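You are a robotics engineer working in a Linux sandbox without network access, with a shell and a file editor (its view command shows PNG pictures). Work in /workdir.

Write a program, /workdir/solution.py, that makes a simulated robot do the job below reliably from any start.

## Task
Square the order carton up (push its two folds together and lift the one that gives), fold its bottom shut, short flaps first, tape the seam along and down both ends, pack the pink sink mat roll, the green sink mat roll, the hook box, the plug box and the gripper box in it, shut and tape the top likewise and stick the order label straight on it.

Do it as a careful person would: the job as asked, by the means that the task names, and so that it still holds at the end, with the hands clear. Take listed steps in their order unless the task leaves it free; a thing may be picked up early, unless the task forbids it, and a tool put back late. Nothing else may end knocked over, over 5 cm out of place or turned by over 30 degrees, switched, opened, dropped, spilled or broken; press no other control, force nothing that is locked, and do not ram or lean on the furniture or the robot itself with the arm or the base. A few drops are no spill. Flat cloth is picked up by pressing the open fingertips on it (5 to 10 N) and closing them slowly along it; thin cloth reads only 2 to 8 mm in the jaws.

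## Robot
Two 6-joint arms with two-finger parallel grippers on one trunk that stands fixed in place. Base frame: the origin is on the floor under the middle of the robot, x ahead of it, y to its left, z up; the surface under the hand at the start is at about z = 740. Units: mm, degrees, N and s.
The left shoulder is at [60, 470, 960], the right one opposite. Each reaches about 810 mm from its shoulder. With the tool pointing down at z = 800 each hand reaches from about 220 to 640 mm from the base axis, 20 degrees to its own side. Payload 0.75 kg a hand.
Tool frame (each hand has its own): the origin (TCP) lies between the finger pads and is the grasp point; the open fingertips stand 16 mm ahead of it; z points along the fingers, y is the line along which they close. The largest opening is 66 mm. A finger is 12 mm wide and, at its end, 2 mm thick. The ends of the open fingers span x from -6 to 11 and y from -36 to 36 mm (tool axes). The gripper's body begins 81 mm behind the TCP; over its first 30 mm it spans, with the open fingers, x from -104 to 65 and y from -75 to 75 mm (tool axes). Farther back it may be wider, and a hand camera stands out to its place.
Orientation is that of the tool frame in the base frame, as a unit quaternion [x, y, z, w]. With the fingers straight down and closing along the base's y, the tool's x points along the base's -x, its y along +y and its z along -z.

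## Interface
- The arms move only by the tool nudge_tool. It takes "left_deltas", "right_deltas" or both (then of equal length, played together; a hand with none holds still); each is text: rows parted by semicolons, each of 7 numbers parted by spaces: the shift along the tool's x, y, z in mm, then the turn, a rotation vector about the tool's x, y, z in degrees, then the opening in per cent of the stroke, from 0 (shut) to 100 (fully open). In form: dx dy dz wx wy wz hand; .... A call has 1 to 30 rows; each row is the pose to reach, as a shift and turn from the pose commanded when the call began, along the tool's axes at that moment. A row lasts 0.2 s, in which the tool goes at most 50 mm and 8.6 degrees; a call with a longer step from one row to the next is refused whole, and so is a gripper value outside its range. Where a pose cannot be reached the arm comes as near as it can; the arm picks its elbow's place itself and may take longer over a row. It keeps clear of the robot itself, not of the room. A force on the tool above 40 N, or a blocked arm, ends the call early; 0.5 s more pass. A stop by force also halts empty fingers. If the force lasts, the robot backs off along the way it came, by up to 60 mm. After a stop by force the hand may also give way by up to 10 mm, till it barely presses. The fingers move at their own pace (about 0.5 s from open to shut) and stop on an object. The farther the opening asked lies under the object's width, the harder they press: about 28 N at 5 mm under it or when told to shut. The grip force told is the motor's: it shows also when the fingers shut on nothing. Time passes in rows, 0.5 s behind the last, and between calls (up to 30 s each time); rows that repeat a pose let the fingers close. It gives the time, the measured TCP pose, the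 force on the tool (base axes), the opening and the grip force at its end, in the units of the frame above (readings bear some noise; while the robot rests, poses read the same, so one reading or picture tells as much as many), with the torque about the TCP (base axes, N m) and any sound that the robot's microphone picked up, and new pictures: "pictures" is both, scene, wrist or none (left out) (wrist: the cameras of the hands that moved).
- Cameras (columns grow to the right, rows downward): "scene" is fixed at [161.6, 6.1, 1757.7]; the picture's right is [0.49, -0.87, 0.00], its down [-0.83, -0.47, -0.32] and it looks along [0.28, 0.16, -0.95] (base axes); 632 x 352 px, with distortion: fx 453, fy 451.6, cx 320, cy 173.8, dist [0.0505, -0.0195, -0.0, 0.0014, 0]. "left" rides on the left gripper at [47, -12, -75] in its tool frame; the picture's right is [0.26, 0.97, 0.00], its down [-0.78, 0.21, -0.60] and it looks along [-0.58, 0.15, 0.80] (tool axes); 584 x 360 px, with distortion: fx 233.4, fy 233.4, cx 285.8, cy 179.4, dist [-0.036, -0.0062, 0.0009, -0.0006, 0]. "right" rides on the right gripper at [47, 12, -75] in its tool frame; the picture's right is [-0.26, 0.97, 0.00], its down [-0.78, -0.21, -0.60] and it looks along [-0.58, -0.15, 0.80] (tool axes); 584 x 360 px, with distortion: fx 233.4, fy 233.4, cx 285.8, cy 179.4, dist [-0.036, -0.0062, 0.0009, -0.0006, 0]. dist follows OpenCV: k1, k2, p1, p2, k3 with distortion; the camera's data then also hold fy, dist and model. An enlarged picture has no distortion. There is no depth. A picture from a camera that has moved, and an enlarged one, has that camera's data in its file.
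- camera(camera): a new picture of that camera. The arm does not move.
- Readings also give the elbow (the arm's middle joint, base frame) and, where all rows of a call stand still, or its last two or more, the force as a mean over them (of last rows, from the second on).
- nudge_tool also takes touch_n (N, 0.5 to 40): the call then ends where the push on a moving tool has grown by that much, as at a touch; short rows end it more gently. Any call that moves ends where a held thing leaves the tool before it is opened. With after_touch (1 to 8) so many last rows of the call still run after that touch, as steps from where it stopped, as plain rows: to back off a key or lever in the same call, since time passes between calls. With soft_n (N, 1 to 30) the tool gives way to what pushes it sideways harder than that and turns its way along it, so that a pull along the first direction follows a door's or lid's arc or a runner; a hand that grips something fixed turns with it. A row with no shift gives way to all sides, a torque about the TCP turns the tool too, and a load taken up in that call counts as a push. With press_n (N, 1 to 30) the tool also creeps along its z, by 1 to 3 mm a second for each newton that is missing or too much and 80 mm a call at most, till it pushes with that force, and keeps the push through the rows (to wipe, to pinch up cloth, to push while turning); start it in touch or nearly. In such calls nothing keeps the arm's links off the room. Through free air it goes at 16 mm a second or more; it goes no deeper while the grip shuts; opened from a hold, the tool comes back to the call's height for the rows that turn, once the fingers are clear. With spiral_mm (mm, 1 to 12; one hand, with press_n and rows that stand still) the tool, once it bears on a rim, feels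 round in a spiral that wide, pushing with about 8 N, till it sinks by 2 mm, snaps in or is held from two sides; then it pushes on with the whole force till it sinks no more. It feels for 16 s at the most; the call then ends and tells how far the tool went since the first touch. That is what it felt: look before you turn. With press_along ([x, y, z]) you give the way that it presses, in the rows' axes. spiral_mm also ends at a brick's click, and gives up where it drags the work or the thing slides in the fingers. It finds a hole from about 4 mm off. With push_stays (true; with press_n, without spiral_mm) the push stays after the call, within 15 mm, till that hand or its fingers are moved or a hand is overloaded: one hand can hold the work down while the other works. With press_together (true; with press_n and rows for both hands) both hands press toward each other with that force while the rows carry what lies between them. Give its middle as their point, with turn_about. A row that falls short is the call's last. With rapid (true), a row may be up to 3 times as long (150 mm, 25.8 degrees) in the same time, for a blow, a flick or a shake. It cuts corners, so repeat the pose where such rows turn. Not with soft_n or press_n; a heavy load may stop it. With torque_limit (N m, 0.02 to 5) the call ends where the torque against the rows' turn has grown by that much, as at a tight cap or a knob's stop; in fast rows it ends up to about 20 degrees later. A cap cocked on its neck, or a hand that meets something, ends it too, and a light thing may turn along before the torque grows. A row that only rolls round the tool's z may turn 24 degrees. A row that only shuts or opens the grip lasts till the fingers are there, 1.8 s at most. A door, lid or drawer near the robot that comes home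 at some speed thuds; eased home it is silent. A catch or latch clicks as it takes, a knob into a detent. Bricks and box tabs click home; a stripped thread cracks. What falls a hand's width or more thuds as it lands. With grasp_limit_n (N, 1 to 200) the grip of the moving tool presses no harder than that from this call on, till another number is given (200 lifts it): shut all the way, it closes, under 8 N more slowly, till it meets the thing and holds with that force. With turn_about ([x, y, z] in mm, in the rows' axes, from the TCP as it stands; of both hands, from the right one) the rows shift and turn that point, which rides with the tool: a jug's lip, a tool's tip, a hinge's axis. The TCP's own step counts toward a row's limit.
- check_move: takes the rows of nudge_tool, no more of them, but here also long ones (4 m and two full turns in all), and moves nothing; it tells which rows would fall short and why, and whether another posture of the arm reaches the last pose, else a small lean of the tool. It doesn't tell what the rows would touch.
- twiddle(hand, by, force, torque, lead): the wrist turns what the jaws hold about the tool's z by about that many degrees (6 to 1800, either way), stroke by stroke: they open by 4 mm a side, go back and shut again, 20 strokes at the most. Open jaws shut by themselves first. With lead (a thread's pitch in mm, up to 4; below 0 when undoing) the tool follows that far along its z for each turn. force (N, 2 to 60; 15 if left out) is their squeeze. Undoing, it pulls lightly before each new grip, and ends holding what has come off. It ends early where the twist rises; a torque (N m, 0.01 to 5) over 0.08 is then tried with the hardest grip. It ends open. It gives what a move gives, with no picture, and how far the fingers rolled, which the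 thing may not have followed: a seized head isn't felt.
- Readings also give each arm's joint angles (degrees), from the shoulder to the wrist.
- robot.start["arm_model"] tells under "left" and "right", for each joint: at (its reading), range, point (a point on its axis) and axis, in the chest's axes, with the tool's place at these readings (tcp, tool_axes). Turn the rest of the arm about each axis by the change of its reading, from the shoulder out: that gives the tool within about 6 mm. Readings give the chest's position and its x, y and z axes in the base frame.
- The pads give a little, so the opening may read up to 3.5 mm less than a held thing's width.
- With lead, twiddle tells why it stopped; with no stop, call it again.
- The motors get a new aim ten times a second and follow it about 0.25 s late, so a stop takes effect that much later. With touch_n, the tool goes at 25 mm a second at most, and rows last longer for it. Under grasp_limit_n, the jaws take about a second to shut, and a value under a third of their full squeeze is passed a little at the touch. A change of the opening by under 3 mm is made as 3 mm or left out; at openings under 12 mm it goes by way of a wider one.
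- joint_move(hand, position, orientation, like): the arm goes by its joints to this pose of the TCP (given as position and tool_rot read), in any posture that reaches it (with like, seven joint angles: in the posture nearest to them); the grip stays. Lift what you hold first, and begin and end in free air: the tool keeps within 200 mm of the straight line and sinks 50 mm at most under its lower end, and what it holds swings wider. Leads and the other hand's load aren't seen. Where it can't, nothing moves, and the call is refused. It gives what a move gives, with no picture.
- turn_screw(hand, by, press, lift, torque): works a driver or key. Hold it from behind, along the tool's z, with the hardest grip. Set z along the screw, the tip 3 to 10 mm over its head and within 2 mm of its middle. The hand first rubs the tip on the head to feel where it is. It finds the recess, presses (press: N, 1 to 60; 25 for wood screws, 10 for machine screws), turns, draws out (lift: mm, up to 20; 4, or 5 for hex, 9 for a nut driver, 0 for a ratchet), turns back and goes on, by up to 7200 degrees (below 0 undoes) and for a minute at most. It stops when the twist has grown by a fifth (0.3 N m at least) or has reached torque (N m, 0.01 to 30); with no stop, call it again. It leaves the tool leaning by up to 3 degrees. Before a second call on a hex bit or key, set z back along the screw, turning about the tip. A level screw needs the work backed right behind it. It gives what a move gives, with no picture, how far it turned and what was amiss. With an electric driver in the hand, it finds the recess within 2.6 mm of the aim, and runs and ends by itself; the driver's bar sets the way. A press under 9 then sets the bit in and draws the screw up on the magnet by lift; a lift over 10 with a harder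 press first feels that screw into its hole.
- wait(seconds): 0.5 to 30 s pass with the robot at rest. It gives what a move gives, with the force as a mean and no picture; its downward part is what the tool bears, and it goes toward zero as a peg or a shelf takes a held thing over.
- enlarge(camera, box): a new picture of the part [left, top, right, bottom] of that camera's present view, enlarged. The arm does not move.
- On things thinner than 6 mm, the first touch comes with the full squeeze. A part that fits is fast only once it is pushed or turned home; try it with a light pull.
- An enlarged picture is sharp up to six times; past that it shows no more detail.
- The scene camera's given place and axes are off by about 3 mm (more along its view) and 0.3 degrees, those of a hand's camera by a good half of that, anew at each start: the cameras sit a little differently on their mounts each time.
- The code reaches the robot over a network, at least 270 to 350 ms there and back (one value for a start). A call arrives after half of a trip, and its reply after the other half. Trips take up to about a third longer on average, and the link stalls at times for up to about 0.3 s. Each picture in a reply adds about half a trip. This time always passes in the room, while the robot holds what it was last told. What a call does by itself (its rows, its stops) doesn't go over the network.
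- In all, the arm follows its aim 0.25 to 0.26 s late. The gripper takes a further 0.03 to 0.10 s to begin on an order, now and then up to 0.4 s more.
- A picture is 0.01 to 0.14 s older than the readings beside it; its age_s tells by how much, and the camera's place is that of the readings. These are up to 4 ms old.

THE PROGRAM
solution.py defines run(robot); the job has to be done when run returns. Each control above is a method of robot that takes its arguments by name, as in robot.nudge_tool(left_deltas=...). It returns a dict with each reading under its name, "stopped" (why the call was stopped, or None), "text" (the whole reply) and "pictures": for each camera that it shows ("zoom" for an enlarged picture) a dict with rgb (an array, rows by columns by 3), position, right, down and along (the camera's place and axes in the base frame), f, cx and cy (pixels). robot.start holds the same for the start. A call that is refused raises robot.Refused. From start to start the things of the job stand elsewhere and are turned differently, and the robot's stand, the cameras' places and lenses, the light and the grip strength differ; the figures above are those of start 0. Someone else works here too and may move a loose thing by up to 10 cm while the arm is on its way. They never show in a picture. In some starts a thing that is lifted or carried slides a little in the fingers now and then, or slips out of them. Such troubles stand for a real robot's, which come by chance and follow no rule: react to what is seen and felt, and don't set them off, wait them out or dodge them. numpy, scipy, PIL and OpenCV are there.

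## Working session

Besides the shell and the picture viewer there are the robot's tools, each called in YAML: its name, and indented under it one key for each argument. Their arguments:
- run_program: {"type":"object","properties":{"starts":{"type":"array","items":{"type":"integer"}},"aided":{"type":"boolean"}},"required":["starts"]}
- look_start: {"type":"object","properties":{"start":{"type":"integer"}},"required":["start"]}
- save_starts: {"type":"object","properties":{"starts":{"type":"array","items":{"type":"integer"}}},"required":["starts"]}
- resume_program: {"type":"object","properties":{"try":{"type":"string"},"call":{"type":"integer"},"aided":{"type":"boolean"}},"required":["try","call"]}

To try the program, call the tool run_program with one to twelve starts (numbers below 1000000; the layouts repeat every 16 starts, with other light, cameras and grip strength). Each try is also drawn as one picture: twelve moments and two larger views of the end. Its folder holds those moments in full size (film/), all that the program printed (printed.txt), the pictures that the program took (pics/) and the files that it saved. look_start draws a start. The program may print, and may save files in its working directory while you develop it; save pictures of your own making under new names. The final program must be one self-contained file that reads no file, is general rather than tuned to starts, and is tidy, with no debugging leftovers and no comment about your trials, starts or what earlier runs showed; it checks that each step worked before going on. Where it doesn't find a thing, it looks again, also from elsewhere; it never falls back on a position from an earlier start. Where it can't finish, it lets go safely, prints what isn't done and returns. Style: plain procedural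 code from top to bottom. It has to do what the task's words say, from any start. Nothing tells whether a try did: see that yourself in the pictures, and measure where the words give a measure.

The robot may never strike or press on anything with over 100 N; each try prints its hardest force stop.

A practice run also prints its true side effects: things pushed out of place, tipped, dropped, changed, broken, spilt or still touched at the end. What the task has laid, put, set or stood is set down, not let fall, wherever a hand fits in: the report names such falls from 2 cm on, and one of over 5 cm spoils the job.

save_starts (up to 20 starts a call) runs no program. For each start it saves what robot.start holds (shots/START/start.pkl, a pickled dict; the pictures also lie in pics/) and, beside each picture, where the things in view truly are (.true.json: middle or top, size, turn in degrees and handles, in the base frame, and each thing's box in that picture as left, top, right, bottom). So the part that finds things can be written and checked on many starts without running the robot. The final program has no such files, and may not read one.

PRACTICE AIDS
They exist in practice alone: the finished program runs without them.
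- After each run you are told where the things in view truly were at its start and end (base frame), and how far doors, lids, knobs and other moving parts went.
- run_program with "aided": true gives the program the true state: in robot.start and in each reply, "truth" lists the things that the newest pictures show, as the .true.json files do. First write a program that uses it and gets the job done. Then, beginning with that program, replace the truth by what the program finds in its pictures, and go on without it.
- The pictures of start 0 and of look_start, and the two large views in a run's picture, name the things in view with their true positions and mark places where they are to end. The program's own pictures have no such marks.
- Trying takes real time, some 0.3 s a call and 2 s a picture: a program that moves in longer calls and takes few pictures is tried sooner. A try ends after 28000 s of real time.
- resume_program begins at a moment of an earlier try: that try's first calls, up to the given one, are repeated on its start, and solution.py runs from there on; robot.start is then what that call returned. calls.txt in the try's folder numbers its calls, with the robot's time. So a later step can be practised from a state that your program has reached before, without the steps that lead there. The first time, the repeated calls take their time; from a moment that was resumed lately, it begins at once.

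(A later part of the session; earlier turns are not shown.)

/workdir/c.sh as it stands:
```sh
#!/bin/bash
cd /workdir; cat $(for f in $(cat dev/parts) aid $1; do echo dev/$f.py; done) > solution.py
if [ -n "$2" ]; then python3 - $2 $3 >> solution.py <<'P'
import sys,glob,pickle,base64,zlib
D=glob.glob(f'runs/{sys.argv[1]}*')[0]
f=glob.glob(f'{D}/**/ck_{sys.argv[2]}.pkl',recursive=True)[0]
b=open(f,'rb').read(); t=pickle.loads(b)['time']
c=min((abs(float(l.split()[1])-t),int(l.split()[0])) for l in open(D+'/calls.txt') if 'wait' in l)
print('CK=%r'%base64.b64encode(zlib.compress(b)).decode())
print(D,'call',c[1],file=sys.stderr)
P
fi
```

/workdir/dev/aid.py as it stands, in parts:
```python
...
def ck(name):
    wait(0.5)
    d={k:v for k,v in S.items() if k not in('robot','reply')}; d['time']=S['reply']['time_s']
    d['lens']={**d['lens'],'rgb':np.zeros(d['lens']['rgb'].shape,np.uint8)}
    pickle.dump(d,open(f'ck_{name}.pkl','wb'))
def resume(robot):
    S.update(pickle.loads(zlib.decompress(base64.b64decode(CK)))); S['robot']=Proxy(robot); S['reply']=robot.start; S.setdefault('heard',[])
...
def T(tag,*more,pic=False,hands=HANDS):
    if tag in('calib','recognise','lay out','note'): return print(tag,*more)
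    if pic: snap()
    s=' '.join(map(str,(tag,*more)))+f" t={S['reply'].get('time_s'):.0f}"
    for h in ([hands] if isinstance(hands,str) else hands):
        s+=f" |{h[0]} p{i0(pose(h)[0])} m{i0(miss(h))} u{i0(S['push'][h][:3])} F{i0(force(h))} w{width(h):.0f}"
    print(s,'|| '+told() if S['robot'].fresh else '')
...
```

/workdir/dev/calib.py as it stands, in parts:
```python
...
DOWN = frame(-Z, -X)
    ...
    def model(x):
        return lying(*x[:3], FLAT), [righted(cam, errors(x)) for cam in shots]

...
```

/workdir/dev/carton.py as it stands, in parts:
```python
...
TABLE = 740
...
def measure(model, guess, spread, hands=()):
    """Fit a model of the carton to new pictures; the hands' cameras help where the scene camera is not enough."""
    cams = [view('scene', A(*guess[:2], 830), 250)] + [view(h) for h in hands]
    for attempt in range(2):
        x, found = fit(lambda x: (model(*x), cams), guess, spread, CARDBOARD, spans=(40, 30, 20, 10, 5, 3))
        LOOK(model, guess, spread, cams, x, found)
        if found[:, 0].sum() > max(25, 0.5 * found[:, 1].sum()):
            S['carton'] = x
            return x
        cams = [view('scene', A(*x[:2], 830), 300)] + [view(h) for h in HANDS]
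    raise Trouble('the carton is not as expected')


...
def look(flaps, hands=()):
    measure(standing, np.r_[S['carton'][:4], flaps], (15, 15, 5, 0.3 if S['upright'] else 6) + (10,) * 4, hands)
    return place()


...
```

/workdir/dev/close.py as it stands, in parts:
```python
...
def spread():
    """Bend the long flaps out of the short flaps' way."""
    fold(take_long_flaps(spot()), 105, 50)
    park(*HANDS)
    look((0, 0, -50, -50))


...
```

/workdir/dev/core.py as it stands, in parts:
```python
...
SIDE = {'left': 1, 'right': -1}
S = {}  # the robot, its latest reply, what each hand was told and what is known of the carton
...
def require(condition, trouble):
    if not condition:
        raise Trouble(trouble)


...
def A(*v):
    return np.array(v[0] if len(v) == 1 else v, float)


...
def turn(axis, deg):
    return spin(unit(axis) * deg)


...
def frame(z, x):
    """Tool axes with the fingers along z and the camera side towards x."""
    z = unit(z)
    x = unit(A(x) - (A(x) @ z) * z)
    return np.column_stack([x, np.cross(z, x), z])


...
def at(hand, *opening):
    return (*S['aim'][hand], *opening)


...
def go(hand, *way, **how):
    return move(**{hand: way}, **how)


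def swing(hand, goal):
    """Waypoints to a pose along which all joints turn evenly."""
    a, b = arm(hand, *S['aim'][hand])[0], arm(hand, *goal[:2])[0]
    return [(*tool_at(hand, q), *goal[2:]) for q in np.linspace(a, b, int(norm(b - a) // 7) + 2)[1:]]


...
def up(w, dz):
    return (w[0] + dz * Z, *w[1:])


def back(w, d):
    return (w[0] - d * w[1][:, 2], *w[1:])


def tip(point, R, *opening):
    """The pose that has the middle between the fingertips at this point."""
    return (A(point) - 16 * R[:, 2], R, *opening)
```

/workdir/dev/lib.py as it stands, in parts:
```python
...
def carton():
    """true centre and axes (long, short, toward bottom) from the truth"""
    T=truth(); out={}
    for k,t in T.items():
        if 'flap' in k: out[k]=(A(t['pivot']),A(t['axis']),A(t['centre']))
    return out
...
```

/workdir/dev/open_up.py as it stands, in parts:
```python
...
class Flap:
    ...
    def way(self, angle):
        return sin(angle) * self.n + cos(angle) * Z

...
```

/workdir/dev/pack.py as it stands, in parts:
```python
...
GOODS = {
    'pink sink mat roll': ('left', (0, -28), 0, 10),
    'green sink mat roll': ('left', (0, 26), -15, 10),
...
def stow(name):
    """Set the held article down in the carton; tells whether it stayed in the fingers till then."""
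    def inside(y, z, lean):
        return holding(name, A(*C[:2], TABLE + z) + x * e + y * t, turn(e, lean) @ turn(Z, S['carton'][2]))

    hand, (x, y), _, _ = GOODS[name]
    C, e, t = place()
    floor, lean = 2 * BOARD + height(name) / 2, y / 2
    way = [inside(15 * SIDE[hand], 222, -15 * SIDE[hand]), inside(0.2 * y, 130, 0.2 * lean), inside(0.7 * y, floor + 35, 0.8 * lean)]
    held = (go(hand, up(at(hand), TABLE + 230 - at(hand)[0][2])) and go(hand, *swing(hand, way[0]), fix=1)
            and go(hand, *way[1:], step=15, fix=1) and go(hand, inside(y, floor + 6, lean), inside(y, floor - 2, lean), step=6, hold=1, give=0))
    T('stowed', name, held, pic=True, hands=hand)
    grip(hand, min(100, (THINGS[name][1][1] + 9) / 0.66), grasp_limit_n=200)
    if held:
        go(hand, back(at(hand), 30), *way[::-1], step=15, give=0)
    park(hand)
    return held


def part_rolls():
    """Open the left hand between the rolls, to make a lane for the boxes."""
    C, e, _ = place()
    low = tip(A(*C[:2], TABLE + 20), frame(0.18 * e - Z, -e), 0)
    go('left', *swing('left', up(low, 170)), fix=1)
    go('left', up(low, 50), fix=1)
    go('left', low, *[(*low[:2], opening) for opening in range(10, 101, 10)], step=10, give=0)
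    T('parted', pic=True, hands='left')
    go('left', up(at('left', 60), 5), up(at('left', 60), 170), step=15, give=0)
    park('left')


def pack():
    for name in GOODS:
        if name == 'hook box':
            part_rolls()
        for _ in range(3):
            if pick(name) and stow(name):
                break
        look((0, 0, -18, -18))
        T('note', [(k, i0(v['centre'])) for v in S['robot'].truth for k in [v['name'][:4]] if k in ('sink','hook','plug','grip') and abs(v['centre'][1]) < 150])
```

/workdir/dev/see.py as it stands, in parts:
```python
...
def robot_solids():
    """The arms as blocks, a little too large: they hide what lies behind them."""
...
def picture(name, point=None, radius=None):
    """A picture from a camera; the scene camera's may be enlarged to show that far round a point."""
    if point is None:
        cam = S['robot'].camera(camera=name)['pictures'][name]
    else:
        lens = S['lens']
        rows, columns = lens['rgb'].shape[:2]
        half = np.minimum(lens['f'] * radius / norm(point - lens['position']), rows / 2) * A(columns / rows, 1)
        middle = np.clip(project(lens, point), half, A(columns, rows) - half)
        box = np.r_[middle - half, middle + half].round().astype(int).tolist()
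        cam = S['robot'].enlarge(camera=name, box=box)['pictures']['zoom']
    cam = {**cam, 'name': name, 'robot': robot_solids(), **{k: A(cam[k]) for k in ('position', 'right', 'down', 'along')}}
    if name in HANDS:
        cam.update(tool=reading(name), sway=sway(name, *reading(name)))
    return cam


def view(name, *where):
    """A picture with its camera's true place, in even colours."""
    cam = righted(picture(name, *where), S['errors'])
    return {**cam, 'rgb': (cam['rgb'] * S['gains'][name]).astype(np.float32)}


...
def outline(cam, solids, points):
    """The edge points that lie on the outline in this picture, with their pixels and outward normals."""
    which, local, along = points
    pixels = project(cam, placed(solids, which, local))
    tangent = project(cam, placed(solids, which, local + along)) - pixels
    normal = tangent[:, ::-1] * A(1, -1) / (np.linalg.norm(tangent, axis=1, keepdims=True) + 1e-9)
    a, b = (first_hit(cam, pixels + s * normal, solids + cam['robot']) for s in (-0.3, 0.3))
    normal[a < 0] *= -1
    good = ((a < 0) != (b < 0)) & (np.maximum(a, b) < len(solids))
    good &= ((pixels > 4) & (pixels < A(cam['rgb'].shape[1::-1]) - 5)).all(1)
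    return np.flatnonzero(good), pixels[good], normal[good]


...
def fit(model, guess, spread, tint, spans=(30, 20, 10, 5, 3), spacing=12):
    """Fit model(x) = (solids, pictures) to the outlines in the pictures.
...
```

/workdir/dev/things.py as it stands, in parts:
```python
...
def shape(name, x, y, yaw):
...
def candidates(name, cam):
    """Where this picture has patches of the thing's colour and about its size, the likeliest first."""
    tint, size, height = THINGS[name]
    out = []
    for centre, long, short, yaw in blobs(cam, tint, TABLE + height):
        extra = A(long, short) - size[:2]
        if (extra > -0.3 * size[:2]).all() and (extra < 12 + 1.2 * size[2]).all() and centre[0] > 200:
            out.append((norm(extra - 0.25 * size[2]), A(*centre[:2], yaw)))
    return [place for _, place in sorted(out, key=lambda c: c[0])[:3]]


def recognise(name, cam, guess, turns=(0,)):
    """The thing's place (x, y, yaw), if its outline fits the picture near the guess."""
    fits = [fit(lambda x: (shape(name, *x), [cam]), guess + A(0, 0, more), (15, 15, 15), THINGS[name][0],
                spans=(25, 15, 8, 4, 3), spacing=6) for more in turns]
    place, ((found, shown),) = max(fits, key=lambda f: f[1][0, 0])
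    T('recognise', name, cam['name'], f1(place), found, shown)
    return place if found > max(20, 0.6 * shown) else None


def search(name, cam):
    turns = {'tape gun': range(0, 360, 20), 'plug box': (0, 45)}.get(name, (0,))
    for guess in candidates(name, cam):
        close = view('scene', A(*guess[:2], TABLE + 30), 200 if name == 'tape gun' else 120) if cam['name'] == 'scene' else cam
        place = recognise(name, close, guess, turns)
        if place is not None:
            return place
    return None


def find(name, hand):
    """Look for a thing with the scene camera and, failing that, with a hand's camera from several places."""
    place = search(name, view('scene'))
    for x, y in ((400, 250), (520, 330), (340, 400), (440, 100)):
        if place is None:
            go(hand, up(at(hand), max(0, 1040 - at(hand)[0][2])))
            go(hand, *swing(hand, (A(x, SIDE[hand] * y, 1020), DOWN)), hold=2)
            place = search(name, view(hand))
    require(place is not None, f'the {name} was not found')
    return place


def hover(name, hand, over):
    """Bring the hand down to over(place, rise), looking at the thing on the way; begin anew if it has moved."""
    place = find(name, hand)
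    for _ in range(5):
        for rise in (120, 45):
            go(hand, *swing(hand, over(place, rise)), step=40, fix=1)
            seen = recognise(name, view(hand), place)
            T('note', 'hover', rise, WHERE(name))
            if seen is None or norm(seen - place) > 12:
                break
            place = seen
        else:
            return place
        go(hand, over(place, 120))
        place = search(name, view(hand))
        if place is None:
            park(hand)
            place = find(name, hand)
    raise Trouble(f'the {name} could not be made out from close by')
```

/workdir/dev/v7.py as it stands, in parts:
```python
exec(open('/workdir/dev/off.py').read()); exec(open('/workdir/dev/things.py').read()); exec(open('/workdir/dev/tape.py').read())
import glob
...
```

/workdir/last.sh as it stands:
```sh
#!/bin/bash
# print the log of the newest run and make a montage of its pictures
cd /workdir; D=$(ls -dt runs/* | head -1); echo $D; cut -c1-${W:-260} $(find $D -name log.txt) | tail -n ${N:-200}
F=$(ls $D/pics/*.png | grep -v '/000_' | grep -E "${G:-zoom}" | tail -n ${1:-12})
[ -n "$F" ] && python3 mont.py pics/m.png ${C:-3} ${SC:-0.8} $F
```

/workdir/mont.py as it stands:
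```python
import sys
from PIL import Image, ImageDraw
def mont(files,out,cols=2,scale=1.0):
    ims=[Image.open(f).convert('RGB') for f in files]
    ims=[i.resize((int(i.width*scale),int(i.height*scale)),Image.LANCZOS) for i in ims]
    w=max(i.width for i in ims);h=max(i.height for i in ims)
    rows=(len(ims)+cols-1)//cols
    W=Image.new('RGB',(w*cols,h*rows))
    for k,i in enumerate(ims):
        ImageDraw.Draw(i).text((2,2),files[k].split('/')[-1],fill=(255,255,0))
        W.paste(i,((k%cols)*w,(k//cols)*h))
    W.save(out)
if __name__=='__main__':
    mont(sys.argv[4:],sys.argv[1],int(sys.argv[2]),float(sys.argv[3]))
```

resume_program:
  try: "068_start1"
  call: 309
  aided: true

```text
start 1: the program crashed; ended at 787 s after 96 calls; force stops 0; side effects: none; picture: runs/069_start1/film.png
truly, at the start (base frame, mm): sink mat roll middle [464.0, 300.0, 760.0], turned -169.0 degrees; order carton inside top [351.0, 92.0, 828.0], turned -93.0 degrees; sink mat roll middle [426.0, 419.0, 760.0], turned 2.0 degrees; hook box middle [350.0, -241.0, 757.0], turned -23.0 degrees; plug box middle [447.0, -239.0, 757.0], turned -1.0 degrees; gripper box middle [533.0, -231.0, 755.0], turned 5.0 degrees; order label middle [645.0, 316.0, 815.0], turned -77.0 degrees; order carton back bottom flap middle [294.0, -75.0, 752.0], turned to 0.0 degrees (shut 90.0, open 0.0); order carton back wall middle [388.0, -80.0, 752.0], turned to 178.0 degrees (shut 90.0, open 0.0); order carton back top flap middle [482.0, -84.0, 752.0], turned to 0.0 degrees (shut 90.0, open 0.0); order carton left bottom flap middle [308.0, 129.0, 749.0], turned to 0.0 degrees (shut 90.0, open 0.0); order carton front bottom flap middle [302.0, 94.0, 742.0], turned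 to 0.0 degrees (shut 90.0, open 0.0); order carton left wall middle [397.0, 125.0, 749.0], turned to 2.0 degrees (shut 90.0, open 0.0); order carton front top flap middle [490.0, 86.0, 742.0], turned to 0.0 degrees (shut 90.0, open 0.0); order carton left top flap middle [487.0, 121.0, 749.0], turned to 0.0 degrees (shut 90.0, open 0.0); red tape gun middle [454.0, -369.0, 769.0], turned -5.0 degrees
truly, at the end (base frame, mm): order carton middle [380.0, 81.0, 792.0], turned -1.0 degrees; sink mat roll middle [374.0, -67.0, 767.0], turned 178.0 degrees; order carton inside top [379.0, -6.0, 748.0], turned -1.0 degrees; sink mat roll middle [376.0, 59.0, 768.0], turned -1.0 degrees; hook box middle [353.0, -157.0, 757.0], turned -18.0 degrees; plug box middle [446.0, -254.0, 757.0], turned -9.0 degrees; gripper box middle [533.0, -231.0, 755.0], turned 5.0 degrees; order label middle [645.0, 316.0, 815.0], turned -77.0 degrees; order carton back top flap middle [378.0, -106.0, 884.0], turned to -17.2 degrees (shut 90.0, open 0.0); order carton right top flap middle [501.0, -7.0, 882.0], turned to 0.1 degrees (shut 90.0, open 0.0); order carton back wall middle [378.0, -93.0, 792.0], turned to 90.0 degrees (shut 90.0, open 0.0); order carton front top flap middle [380.0, 94.0, 884.0], turned to -18.3 degrees (shut 90.0, open 0.0); order carton left top flap middle [257.0, -5.0, 882.0], turned to 0.1 degrees (shut 90.0, open 0.0); door lever middle [139.0, 672.0, 1021.0], turned to -0.0 degrees (shut 0.0, open 40.0); order carton right wall middle [501.0, -8.0, 792.0], turned to 90.0 degrees (shut 90.0, open 0.0); order carton back bottom flap middle [378.0, -50.0, 742.0], turned to 90.1 degrees (shut 90.0, open 0.0)
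truly, parts that move: order carton back bottom flap turns from 90 (shut) to 0 (open) degrees: 0 at the start, 0 to 90.2 on the way, 90.1 at the end; order carton back wall turns from 90 (shut) to 0 (open) degrees: 178 at the start, 89.9 to 178 on the way, 90 at the end; order carton back top flap turns from 90 (shut) to 0 (open) degrees: 0 at the start, -20 to 0.3 on the way, -17.2 at the end; order carton left bottom flap turns from 90 (shut) to 0 (open) degrees: 0 at the start, 0 to 90 on the way, 89.8 at the end; order carton front bottom flap turns from 90 (shut) to 0 (open) degrees: 0 at the start, 0 to 90.2 on the way, 90.1 at the end; order carton left wall turns from 90 (shut) to 0 (open) degrees: 2 at the start, 2 to 90.1 on the way, 90 at the end; order carton front top flap turns from 90 (shut) to 0 (open) degrees: 0 at the start, -22.5 to 2.2 on the way, -18.3 at the end; order carton left top flap turns from 90 (shut) to 0 (open) degrees: 0 at the start, 0 to 0.1 on the way, 0.1 at the end
Traceback (most recent call last):
  File "solution.py", line 1445, in run
    flare(PACKING_SPOT); ck('m'); pack(); ck('n'); spread(); ck('o')
                                  ~~~~^^
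  File "solution.py", line 1377, in pack
    if pick(name) and stow(name):
       ~~~~^^^^^^
  File "solution.py", line 1332, in pick
    place = hover(name, hand, lambda place, rise: best_grasp(name, place, rise))
  File "solution.py", line 732, in hover
    place = find(name, hand)
  File "solution.py", line 711, in find
    require(place is not None, f'the {name} was not found')
    ~~~~~~~^^^^^^^^^^^^^^^^^^^^^^^^^^^^^^^^^^^^^^^^^^^^^^^^
  File "solution.py", line 19, in require
    raise Trouble(trouble)
<run_path>.Trouble: the hook box was not found
```

```bash
cd /workdir; N=90 W=170 C=6 SC=0.42 ./last.sh 30 | sed 's/ BB=90\| FB=90\| LB=90\| RB=90\| sh=90\| u\[0,0,0\]//g'
```

```text
runs/069_start1
pinch t=621 |l p[378,99,902] m[-1,-1,-2] F[3,-8,-2] w3 |r p[379,-96,902] m[-1,3,-2] F[5,8,0] w3 || BT=-10 FT=-11 in[377,4,750],0
square t=623 |l p[373,105,900] m[-5,-3,-2] u[5,3,2] F[2,-8,-2] w3 |r p[375,-94,900] m[-3,4,-3] u[3,-4,3] F[5,8,0] w3 || BT=-12 FT=-13 in[372,8,750],0
  look standing [378,5,0,90,0,0,-18,-18] -> [379.1,3.0,-1.0,90.0] [2,0,-17,-17] [[124,157]] || FT=-18 in[378,3,748],-1
recognise pink sink mat roll scene [465.5,298.3,11.3] 155.0 156.0
recognise pink sink mat roll left [465.2,299.8,11.4] 94.0 107.0
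note hover 120 [[464,300,760],[426,419,760]]
recognise pink sink mat roll left [466.0,299.5,11.4] 89.0 107.0
note hover 45 [[464,300,760],[426,419,760]]
gripped pink sink mat roll t=651 |l p[466,299,766] m[0,0,0] F[-2,0,2] w39 || FT=-18 in[378,3,748],-1
stowed pink sink mat roll True t=666 |l p[378,-23,773] m[-1,0,2] F[-4,7,6] w39 || BT=-17 in[378,3,748],-1
  look standing [379,3,-1,90,0,0,-18,-18] -> [379.2,3.0,-1.0,89.9] [2,0,-17,-17] [[125,157]] || FT=-18 in[378,3,748],-1
note [('sink',[375,-18,768])]
recognise green sink mat roll scene [428.0,417.8,1.6] 144.0 156.0
recognise green sink mat roll left [426.2,419.2,2.1] 152.0 156.0
note hover 120 [[375,-18,768],[426,419,760]]
recognise green sink mat roll left [428.1,418.8,1.9] 105.0 119.0
note hover 45 [[375,-18,768],[426,419,760]]
gripped green sink mat roll t=692 |l p[416,419,769] m[3,0,3] F[3,0,0] w39 || FT=-18 in[378,3,748],-1
stowed green sink mat roll True t=710 |l p[366,27,779] m[1,-1,7] F[-4,6,13] w39 || FT=-19 in[379,-6,748],0
  look standing [379,3,-1,90,0,0,-18,-18] -> [379.7,-4.9,-0.7,89.9] [1,0,-17,-17] [[122,157]] || FT=-18 in[378,-5,748],-1
note [('sink',[374,-58,768]),('sink',[374,31,768])]
parted t=736 |l p[381,-5,774] m[4,0,-2] F[-1,1,2] w66 || FT=-18 in[379,-6,748],-1
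REACH left 600
REACH left 597
recognise hook box scene [351.7,-241.1,-23.4] 50.0 50.0
recognise hook box right [349.8,-241.0,-23.7] 30.0 30.0
note hover 120 [[350,-241,757]]
recognise hook box right [355.4,-246.6,-23.3] 2.0 50.0
note hover 45 [[353,-161,757]]
recognise hook box scene [352.3,-186.4,0.3] 18.0 50.0
recognise hook box right [374.6,-146.7,73.1] 17.0 30.0
recognise hook box right [374.5,-146.6,72.3] 18.0 43.0
```

View /workdir/pics/m.png

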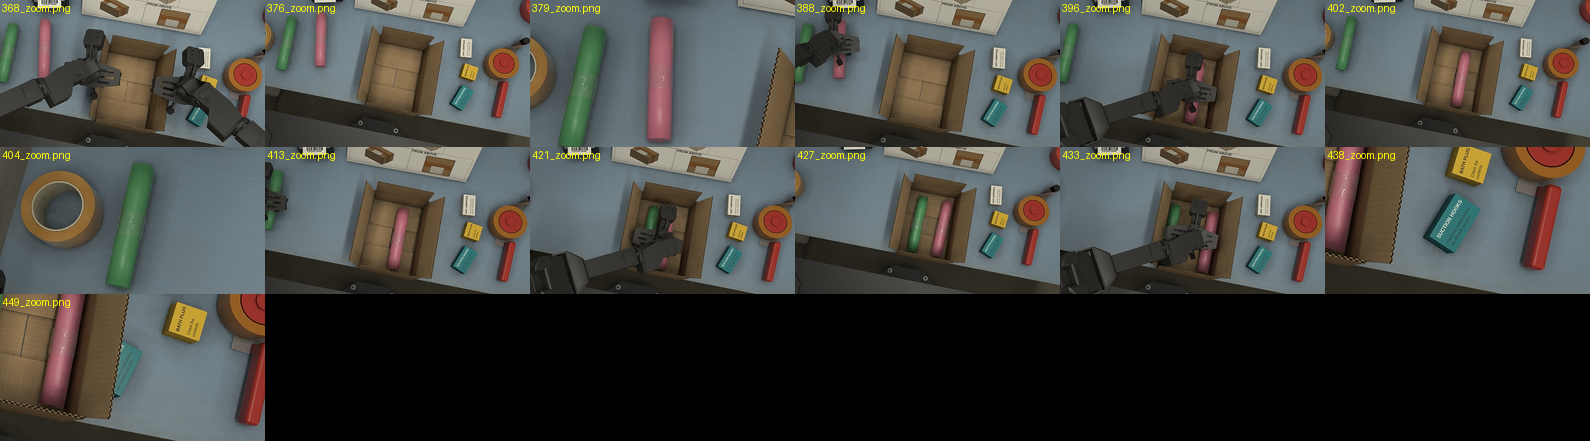

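```bash
cd /workdir; python3 - <<'P'
s=open('/workdir/dev/things.py').read()
s=s.replace("""(extra > -0.3 * size[:2]).all()""","""(extra > -0.6 * size[:2]).all()""")
s=s.replace("""    fits = [fit(lambda x: (shape(name, *x), [cam])""","""    cam = {**cam, 'hiding': cam['hiding'] + S['panels']}
    fits = [fit(lambda x: (shape(name, *x), [cam])""")
s=s.replace("found > max(20, 0.6 * shown)","found > max(20, 0.65 * shown)")
s=s.replace("turns = {'tape gun': range(0, 360, 20), 'plug box': (0, 45)}.get(name, (0,))","turns = range(0, 360, 20) if name == 'tape gun' else range(0, 180, 30) if 'box' in name else (0,)")
a=s.index('def find('); b=s.index('def hover(')
s=s[:a]+'''def find(name, hand):
    """Look for a thing with the scene camera and, failing that, with a hand's camera from several places."""
    place, side = search(name, view('scene')), SIDE[hand]
    for x, y, heading in ((420, 300, -80), (290, 300, 0), (440, 200, 60), (500, 330, 0), (350, 330, -110)):
        if place is None:
            go(hand, up(at(hand), max(0, 990 - at(hand)[0][2])))
            go(hand, *swing(hand, (A(x, side * y, 990), turn(Z, side * heading) @ DOWN)), hold=2)
            place = search(name, view(hand))
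    require(place is not None, f'the {name} was not found')
    return place


'''+s[b:]
open('/workdir/dev/things.py','w').write(s)
s=open('/workdir/dev/see.py').read()
s=s.replace("'robot': robot_solids()","'hiding': robot_solids()").replace("cam['robot']","cam['hiding']")
open('/workdir/dev/see.py','w').write(s)
s=open('/workdir/dev/carton.py').read()
s=s.replace("S['carton'] = x\n","S['carton'], S['panels'] = x, model(*x)\n")
open('/workdir/dev/carton.py','w').write(s)
s=open('/workdir/dev/pack.py').read()
a=s.index('def part_rolls'); b=s.index('def pack(')
s=s[:a]+s[b:]
s=s.replace("""        if name == 'hook box':
            part_rolls()
""","")
s=s.replace("""    if held:
        go(hand, back(at(hand), 30), *way[::-1], step=15, give=0)
""","""    if held and 'roll' in name:
        # Open the fingers beside the roll, to roll it to the wall and leave a lane for the boxes.
        low = tip(A(*C[:2], TABLE + 20), frame(0.18 * e - Z, -e), 0)
        go(hand, back(at(hand), 38), step=12, give=0)
        go(hand, up(low, 42), hold=2, fix=1)
        go(hand, low, *[(*low[:2], opening) for opening in range(10, 101, 10)], step=10, give=0)
        T('parted', pic=True, hands='left')
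        go(hand, up(at(hand, 60), 5), way[1], way[0], step=15, give=0)
    elif held:
        go(hand, back(at(hand), 30), *way[::-1], step=15, give=0)
""")
s=s.replace("(0, -28), 0, 10","(0, -26), 0, 10")
open('/workdir/dev/pack.py','w').write(s)
P
cat > dev/e39.py <<'E'
def run(robot):
    resume(robot); look((0,0,-18,-18))
    pack(); ck('n'); spread(); ck('o')
E
./c.sh e39 069 m
```

```text
runs/069_start1 call 323
```

```bash
cd /workdir && wc -l dev/parts/* && cat c.sh last.sh
```

```text
(no output)
```

resume_program:
  try: "069_start1"
  call: 323
  aided: true

```text
start 1: the program crashed; ended at 816 s after 104 calls; force stops 0; side effects: none; picture: runs/070_start1/film.png
truly, at the start (base frame, mm): sink mat roll middle [464.0, 300.0, 760.0], turned -169.0 degrees; order carton inside top [351.0, 92.0, 828.0], turned -93.0 degrees; sink mat roll middle [426.0, 419.0, 760.0], turned 2.0 degrees; hook box middle [350.0, -241.0, 757.0], turned -23.0 degrees; plug box middle [447.0, -239.0, 757.0], turned -1.0 degrees; gripper box middle [533.0, -231.0, 755.0], turned 5.0 degrees; order label middle [645.0, 316.0, 815.0], turned -77.0 degrees; order carton back bottom flap middle [294.0, -75.0, 752.0], turned to 0.0 degrees (shut 90.0, open 0.0); order carton back wall middle [388.0, -80.0, 752.0], turned to 178.0 degrees (shut 90.0, open 0.0); order carton back top flap middle [482.0, -84.0, 752.0], turned to 0.0 degrees (shut 90.0, open 0.0); order carton left bottom flap middle [308.0, 129.0, 749.0], turned to 0.0 degrees (shut 90.0, open 0.0); order carton front bottom flap middle [302.0, 94.0, 742.0], turned to 0.0 degrees (shut 90.0, open 0.0); order carton left wall middle [397.0, 125.0, 749.0], turned to 2.0 degrees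 (shut 90.0, open 0.0); order carton front top flap middle [490.0, 86.0, 742.0], turned to 0.0 degrees (shut 90.0, open 0.0); order carton left top flap middle [487.0, 121.0, 749.0], turned to 0.0 degrees (shut 90.0, open 0.0); red tape gun middle [454.0, -369.0, 769.0], turned -5.0 degrees
truly, at the end (base frame, mm): order carton middle [377.0, 289.0, 792.0], turned 11.0 degrees; sink mat roll middle [404.0, 142.0, 768.0], turned -169.0 degrees; order carton inside top [393.0, 204.0, 748.0], turned 11.0 degrees; sink mat roll middle [391.0, 201.0, 768.0], turned 7.0 degrees; hook box middle [439.0, 2.0, 757.0], turned -179.0 degrees; plug box middle [446.0, -254.0, 757.0], turned -9.0 degrees; gripper box middle [533.0, -231.0, 755.0], turned 5.0 degrees; order label middle [645.0, 316.0, 815.0], turned -77.0 degrees; door lever middle [139.0, 672.0, 1021.0], turned to -0.0 degrees (shut 0.0, open 40.0); order carton front top flap middle [375.0, 302.0, 884.0], turned to -18.1 degrees (shut 90.0, open 0.0); order carton left top flap middle [274.0, 181.0, 882.0], turned to 0.1 degrees (shut 90.0, open 0.0); stock tape roll middle [430.0, 530.0, 764.0], turned -90.0 degrees; order carton right top flap middle [513.0, 227.0, 882.0], turned to 0.1 degrees (shut 90.0, open 0.0); order carton left wall middle [274.0, 181.0, 792.0], turned to 90.0 degrees (shut 90.0, open 0.0); red tape gun middle [458.0, -366.0, 769.0], turned -7.0 degrees; order carton front bottom flap middle [385.0, 247.0, 742.0], turned to 90.0 degrees (shut 90.0, open 0.0)
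truly, parts that move: order carton back bottom flap turns from 90 (shut) to 0 (open) degrees: 0 at the start, 0 to 90.1 on the way, 90 at the end; order carton back wall turns from 90 (shut) to 0 (open) degrees: 178 at the start, 90 to 178 on the way, 90 at the end; order carton back top flap turns from 90 (shut) to 0 (open) degrees: 0 at the start, -150.9 to 0.3 on the way, -86.8 at the end; order carton left bottom flap turns from 90 (shut) to 0 (open) degrees: 0 at the start, 0 to 89.8 on the way, 89.8 at the end; order carton front bottom flap turns from 90 (shut) to 0 (open) degrees: 0 at the start, 0 to 90.1 on the way, 90 at the end; order carton left wall turns from 90 (shut) to 0 (open) degrees: 2 at the start, 2 to 90 on the way, 90 at the end; order carton front top flap turns from 90 (shut) to 0 (open) degrees: 0 at the start, -21.9 to 1.3 on the way, -18.1 at the end; order carton left top flap turns from 90 (shut) to 0 (open) degrees: 0 at the start, 0 to 0.1 on the way, 0.1 at the end
Traceback (most recent call last):
  File "solution.py", line 1440, in run
    pack(); ck('n'); spread(); ck('o')
    ~~~~^^
  File "solution.py", line 1374, in pack
    look((0, 0, -18, -18))
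    ~~~~^^^^^^^^^^^^^^^^^^
  File "solution.py", line 580, in look
    measure(standing, np.r_[S['carton'][:4], flaps], (15, 15, 5, 0.3 if S['upright'] else 6) + (10,) * 4, hands)
    ~~~~~~~^^^^^^^^^^^^^^^^^^^^^^^^^^^^^^^^^^^^^^^^^^^^^^^^^^^^^^^^^^^^^^^^^^^^^^^^^^^^^^^^^^^^^^^^^^^^^^^^^^^^^
  File "solution.py", line 570, in measure
    raise Trouble('the carton is not as expected')
<run_path>.Trouble: the carton is not as expected
```

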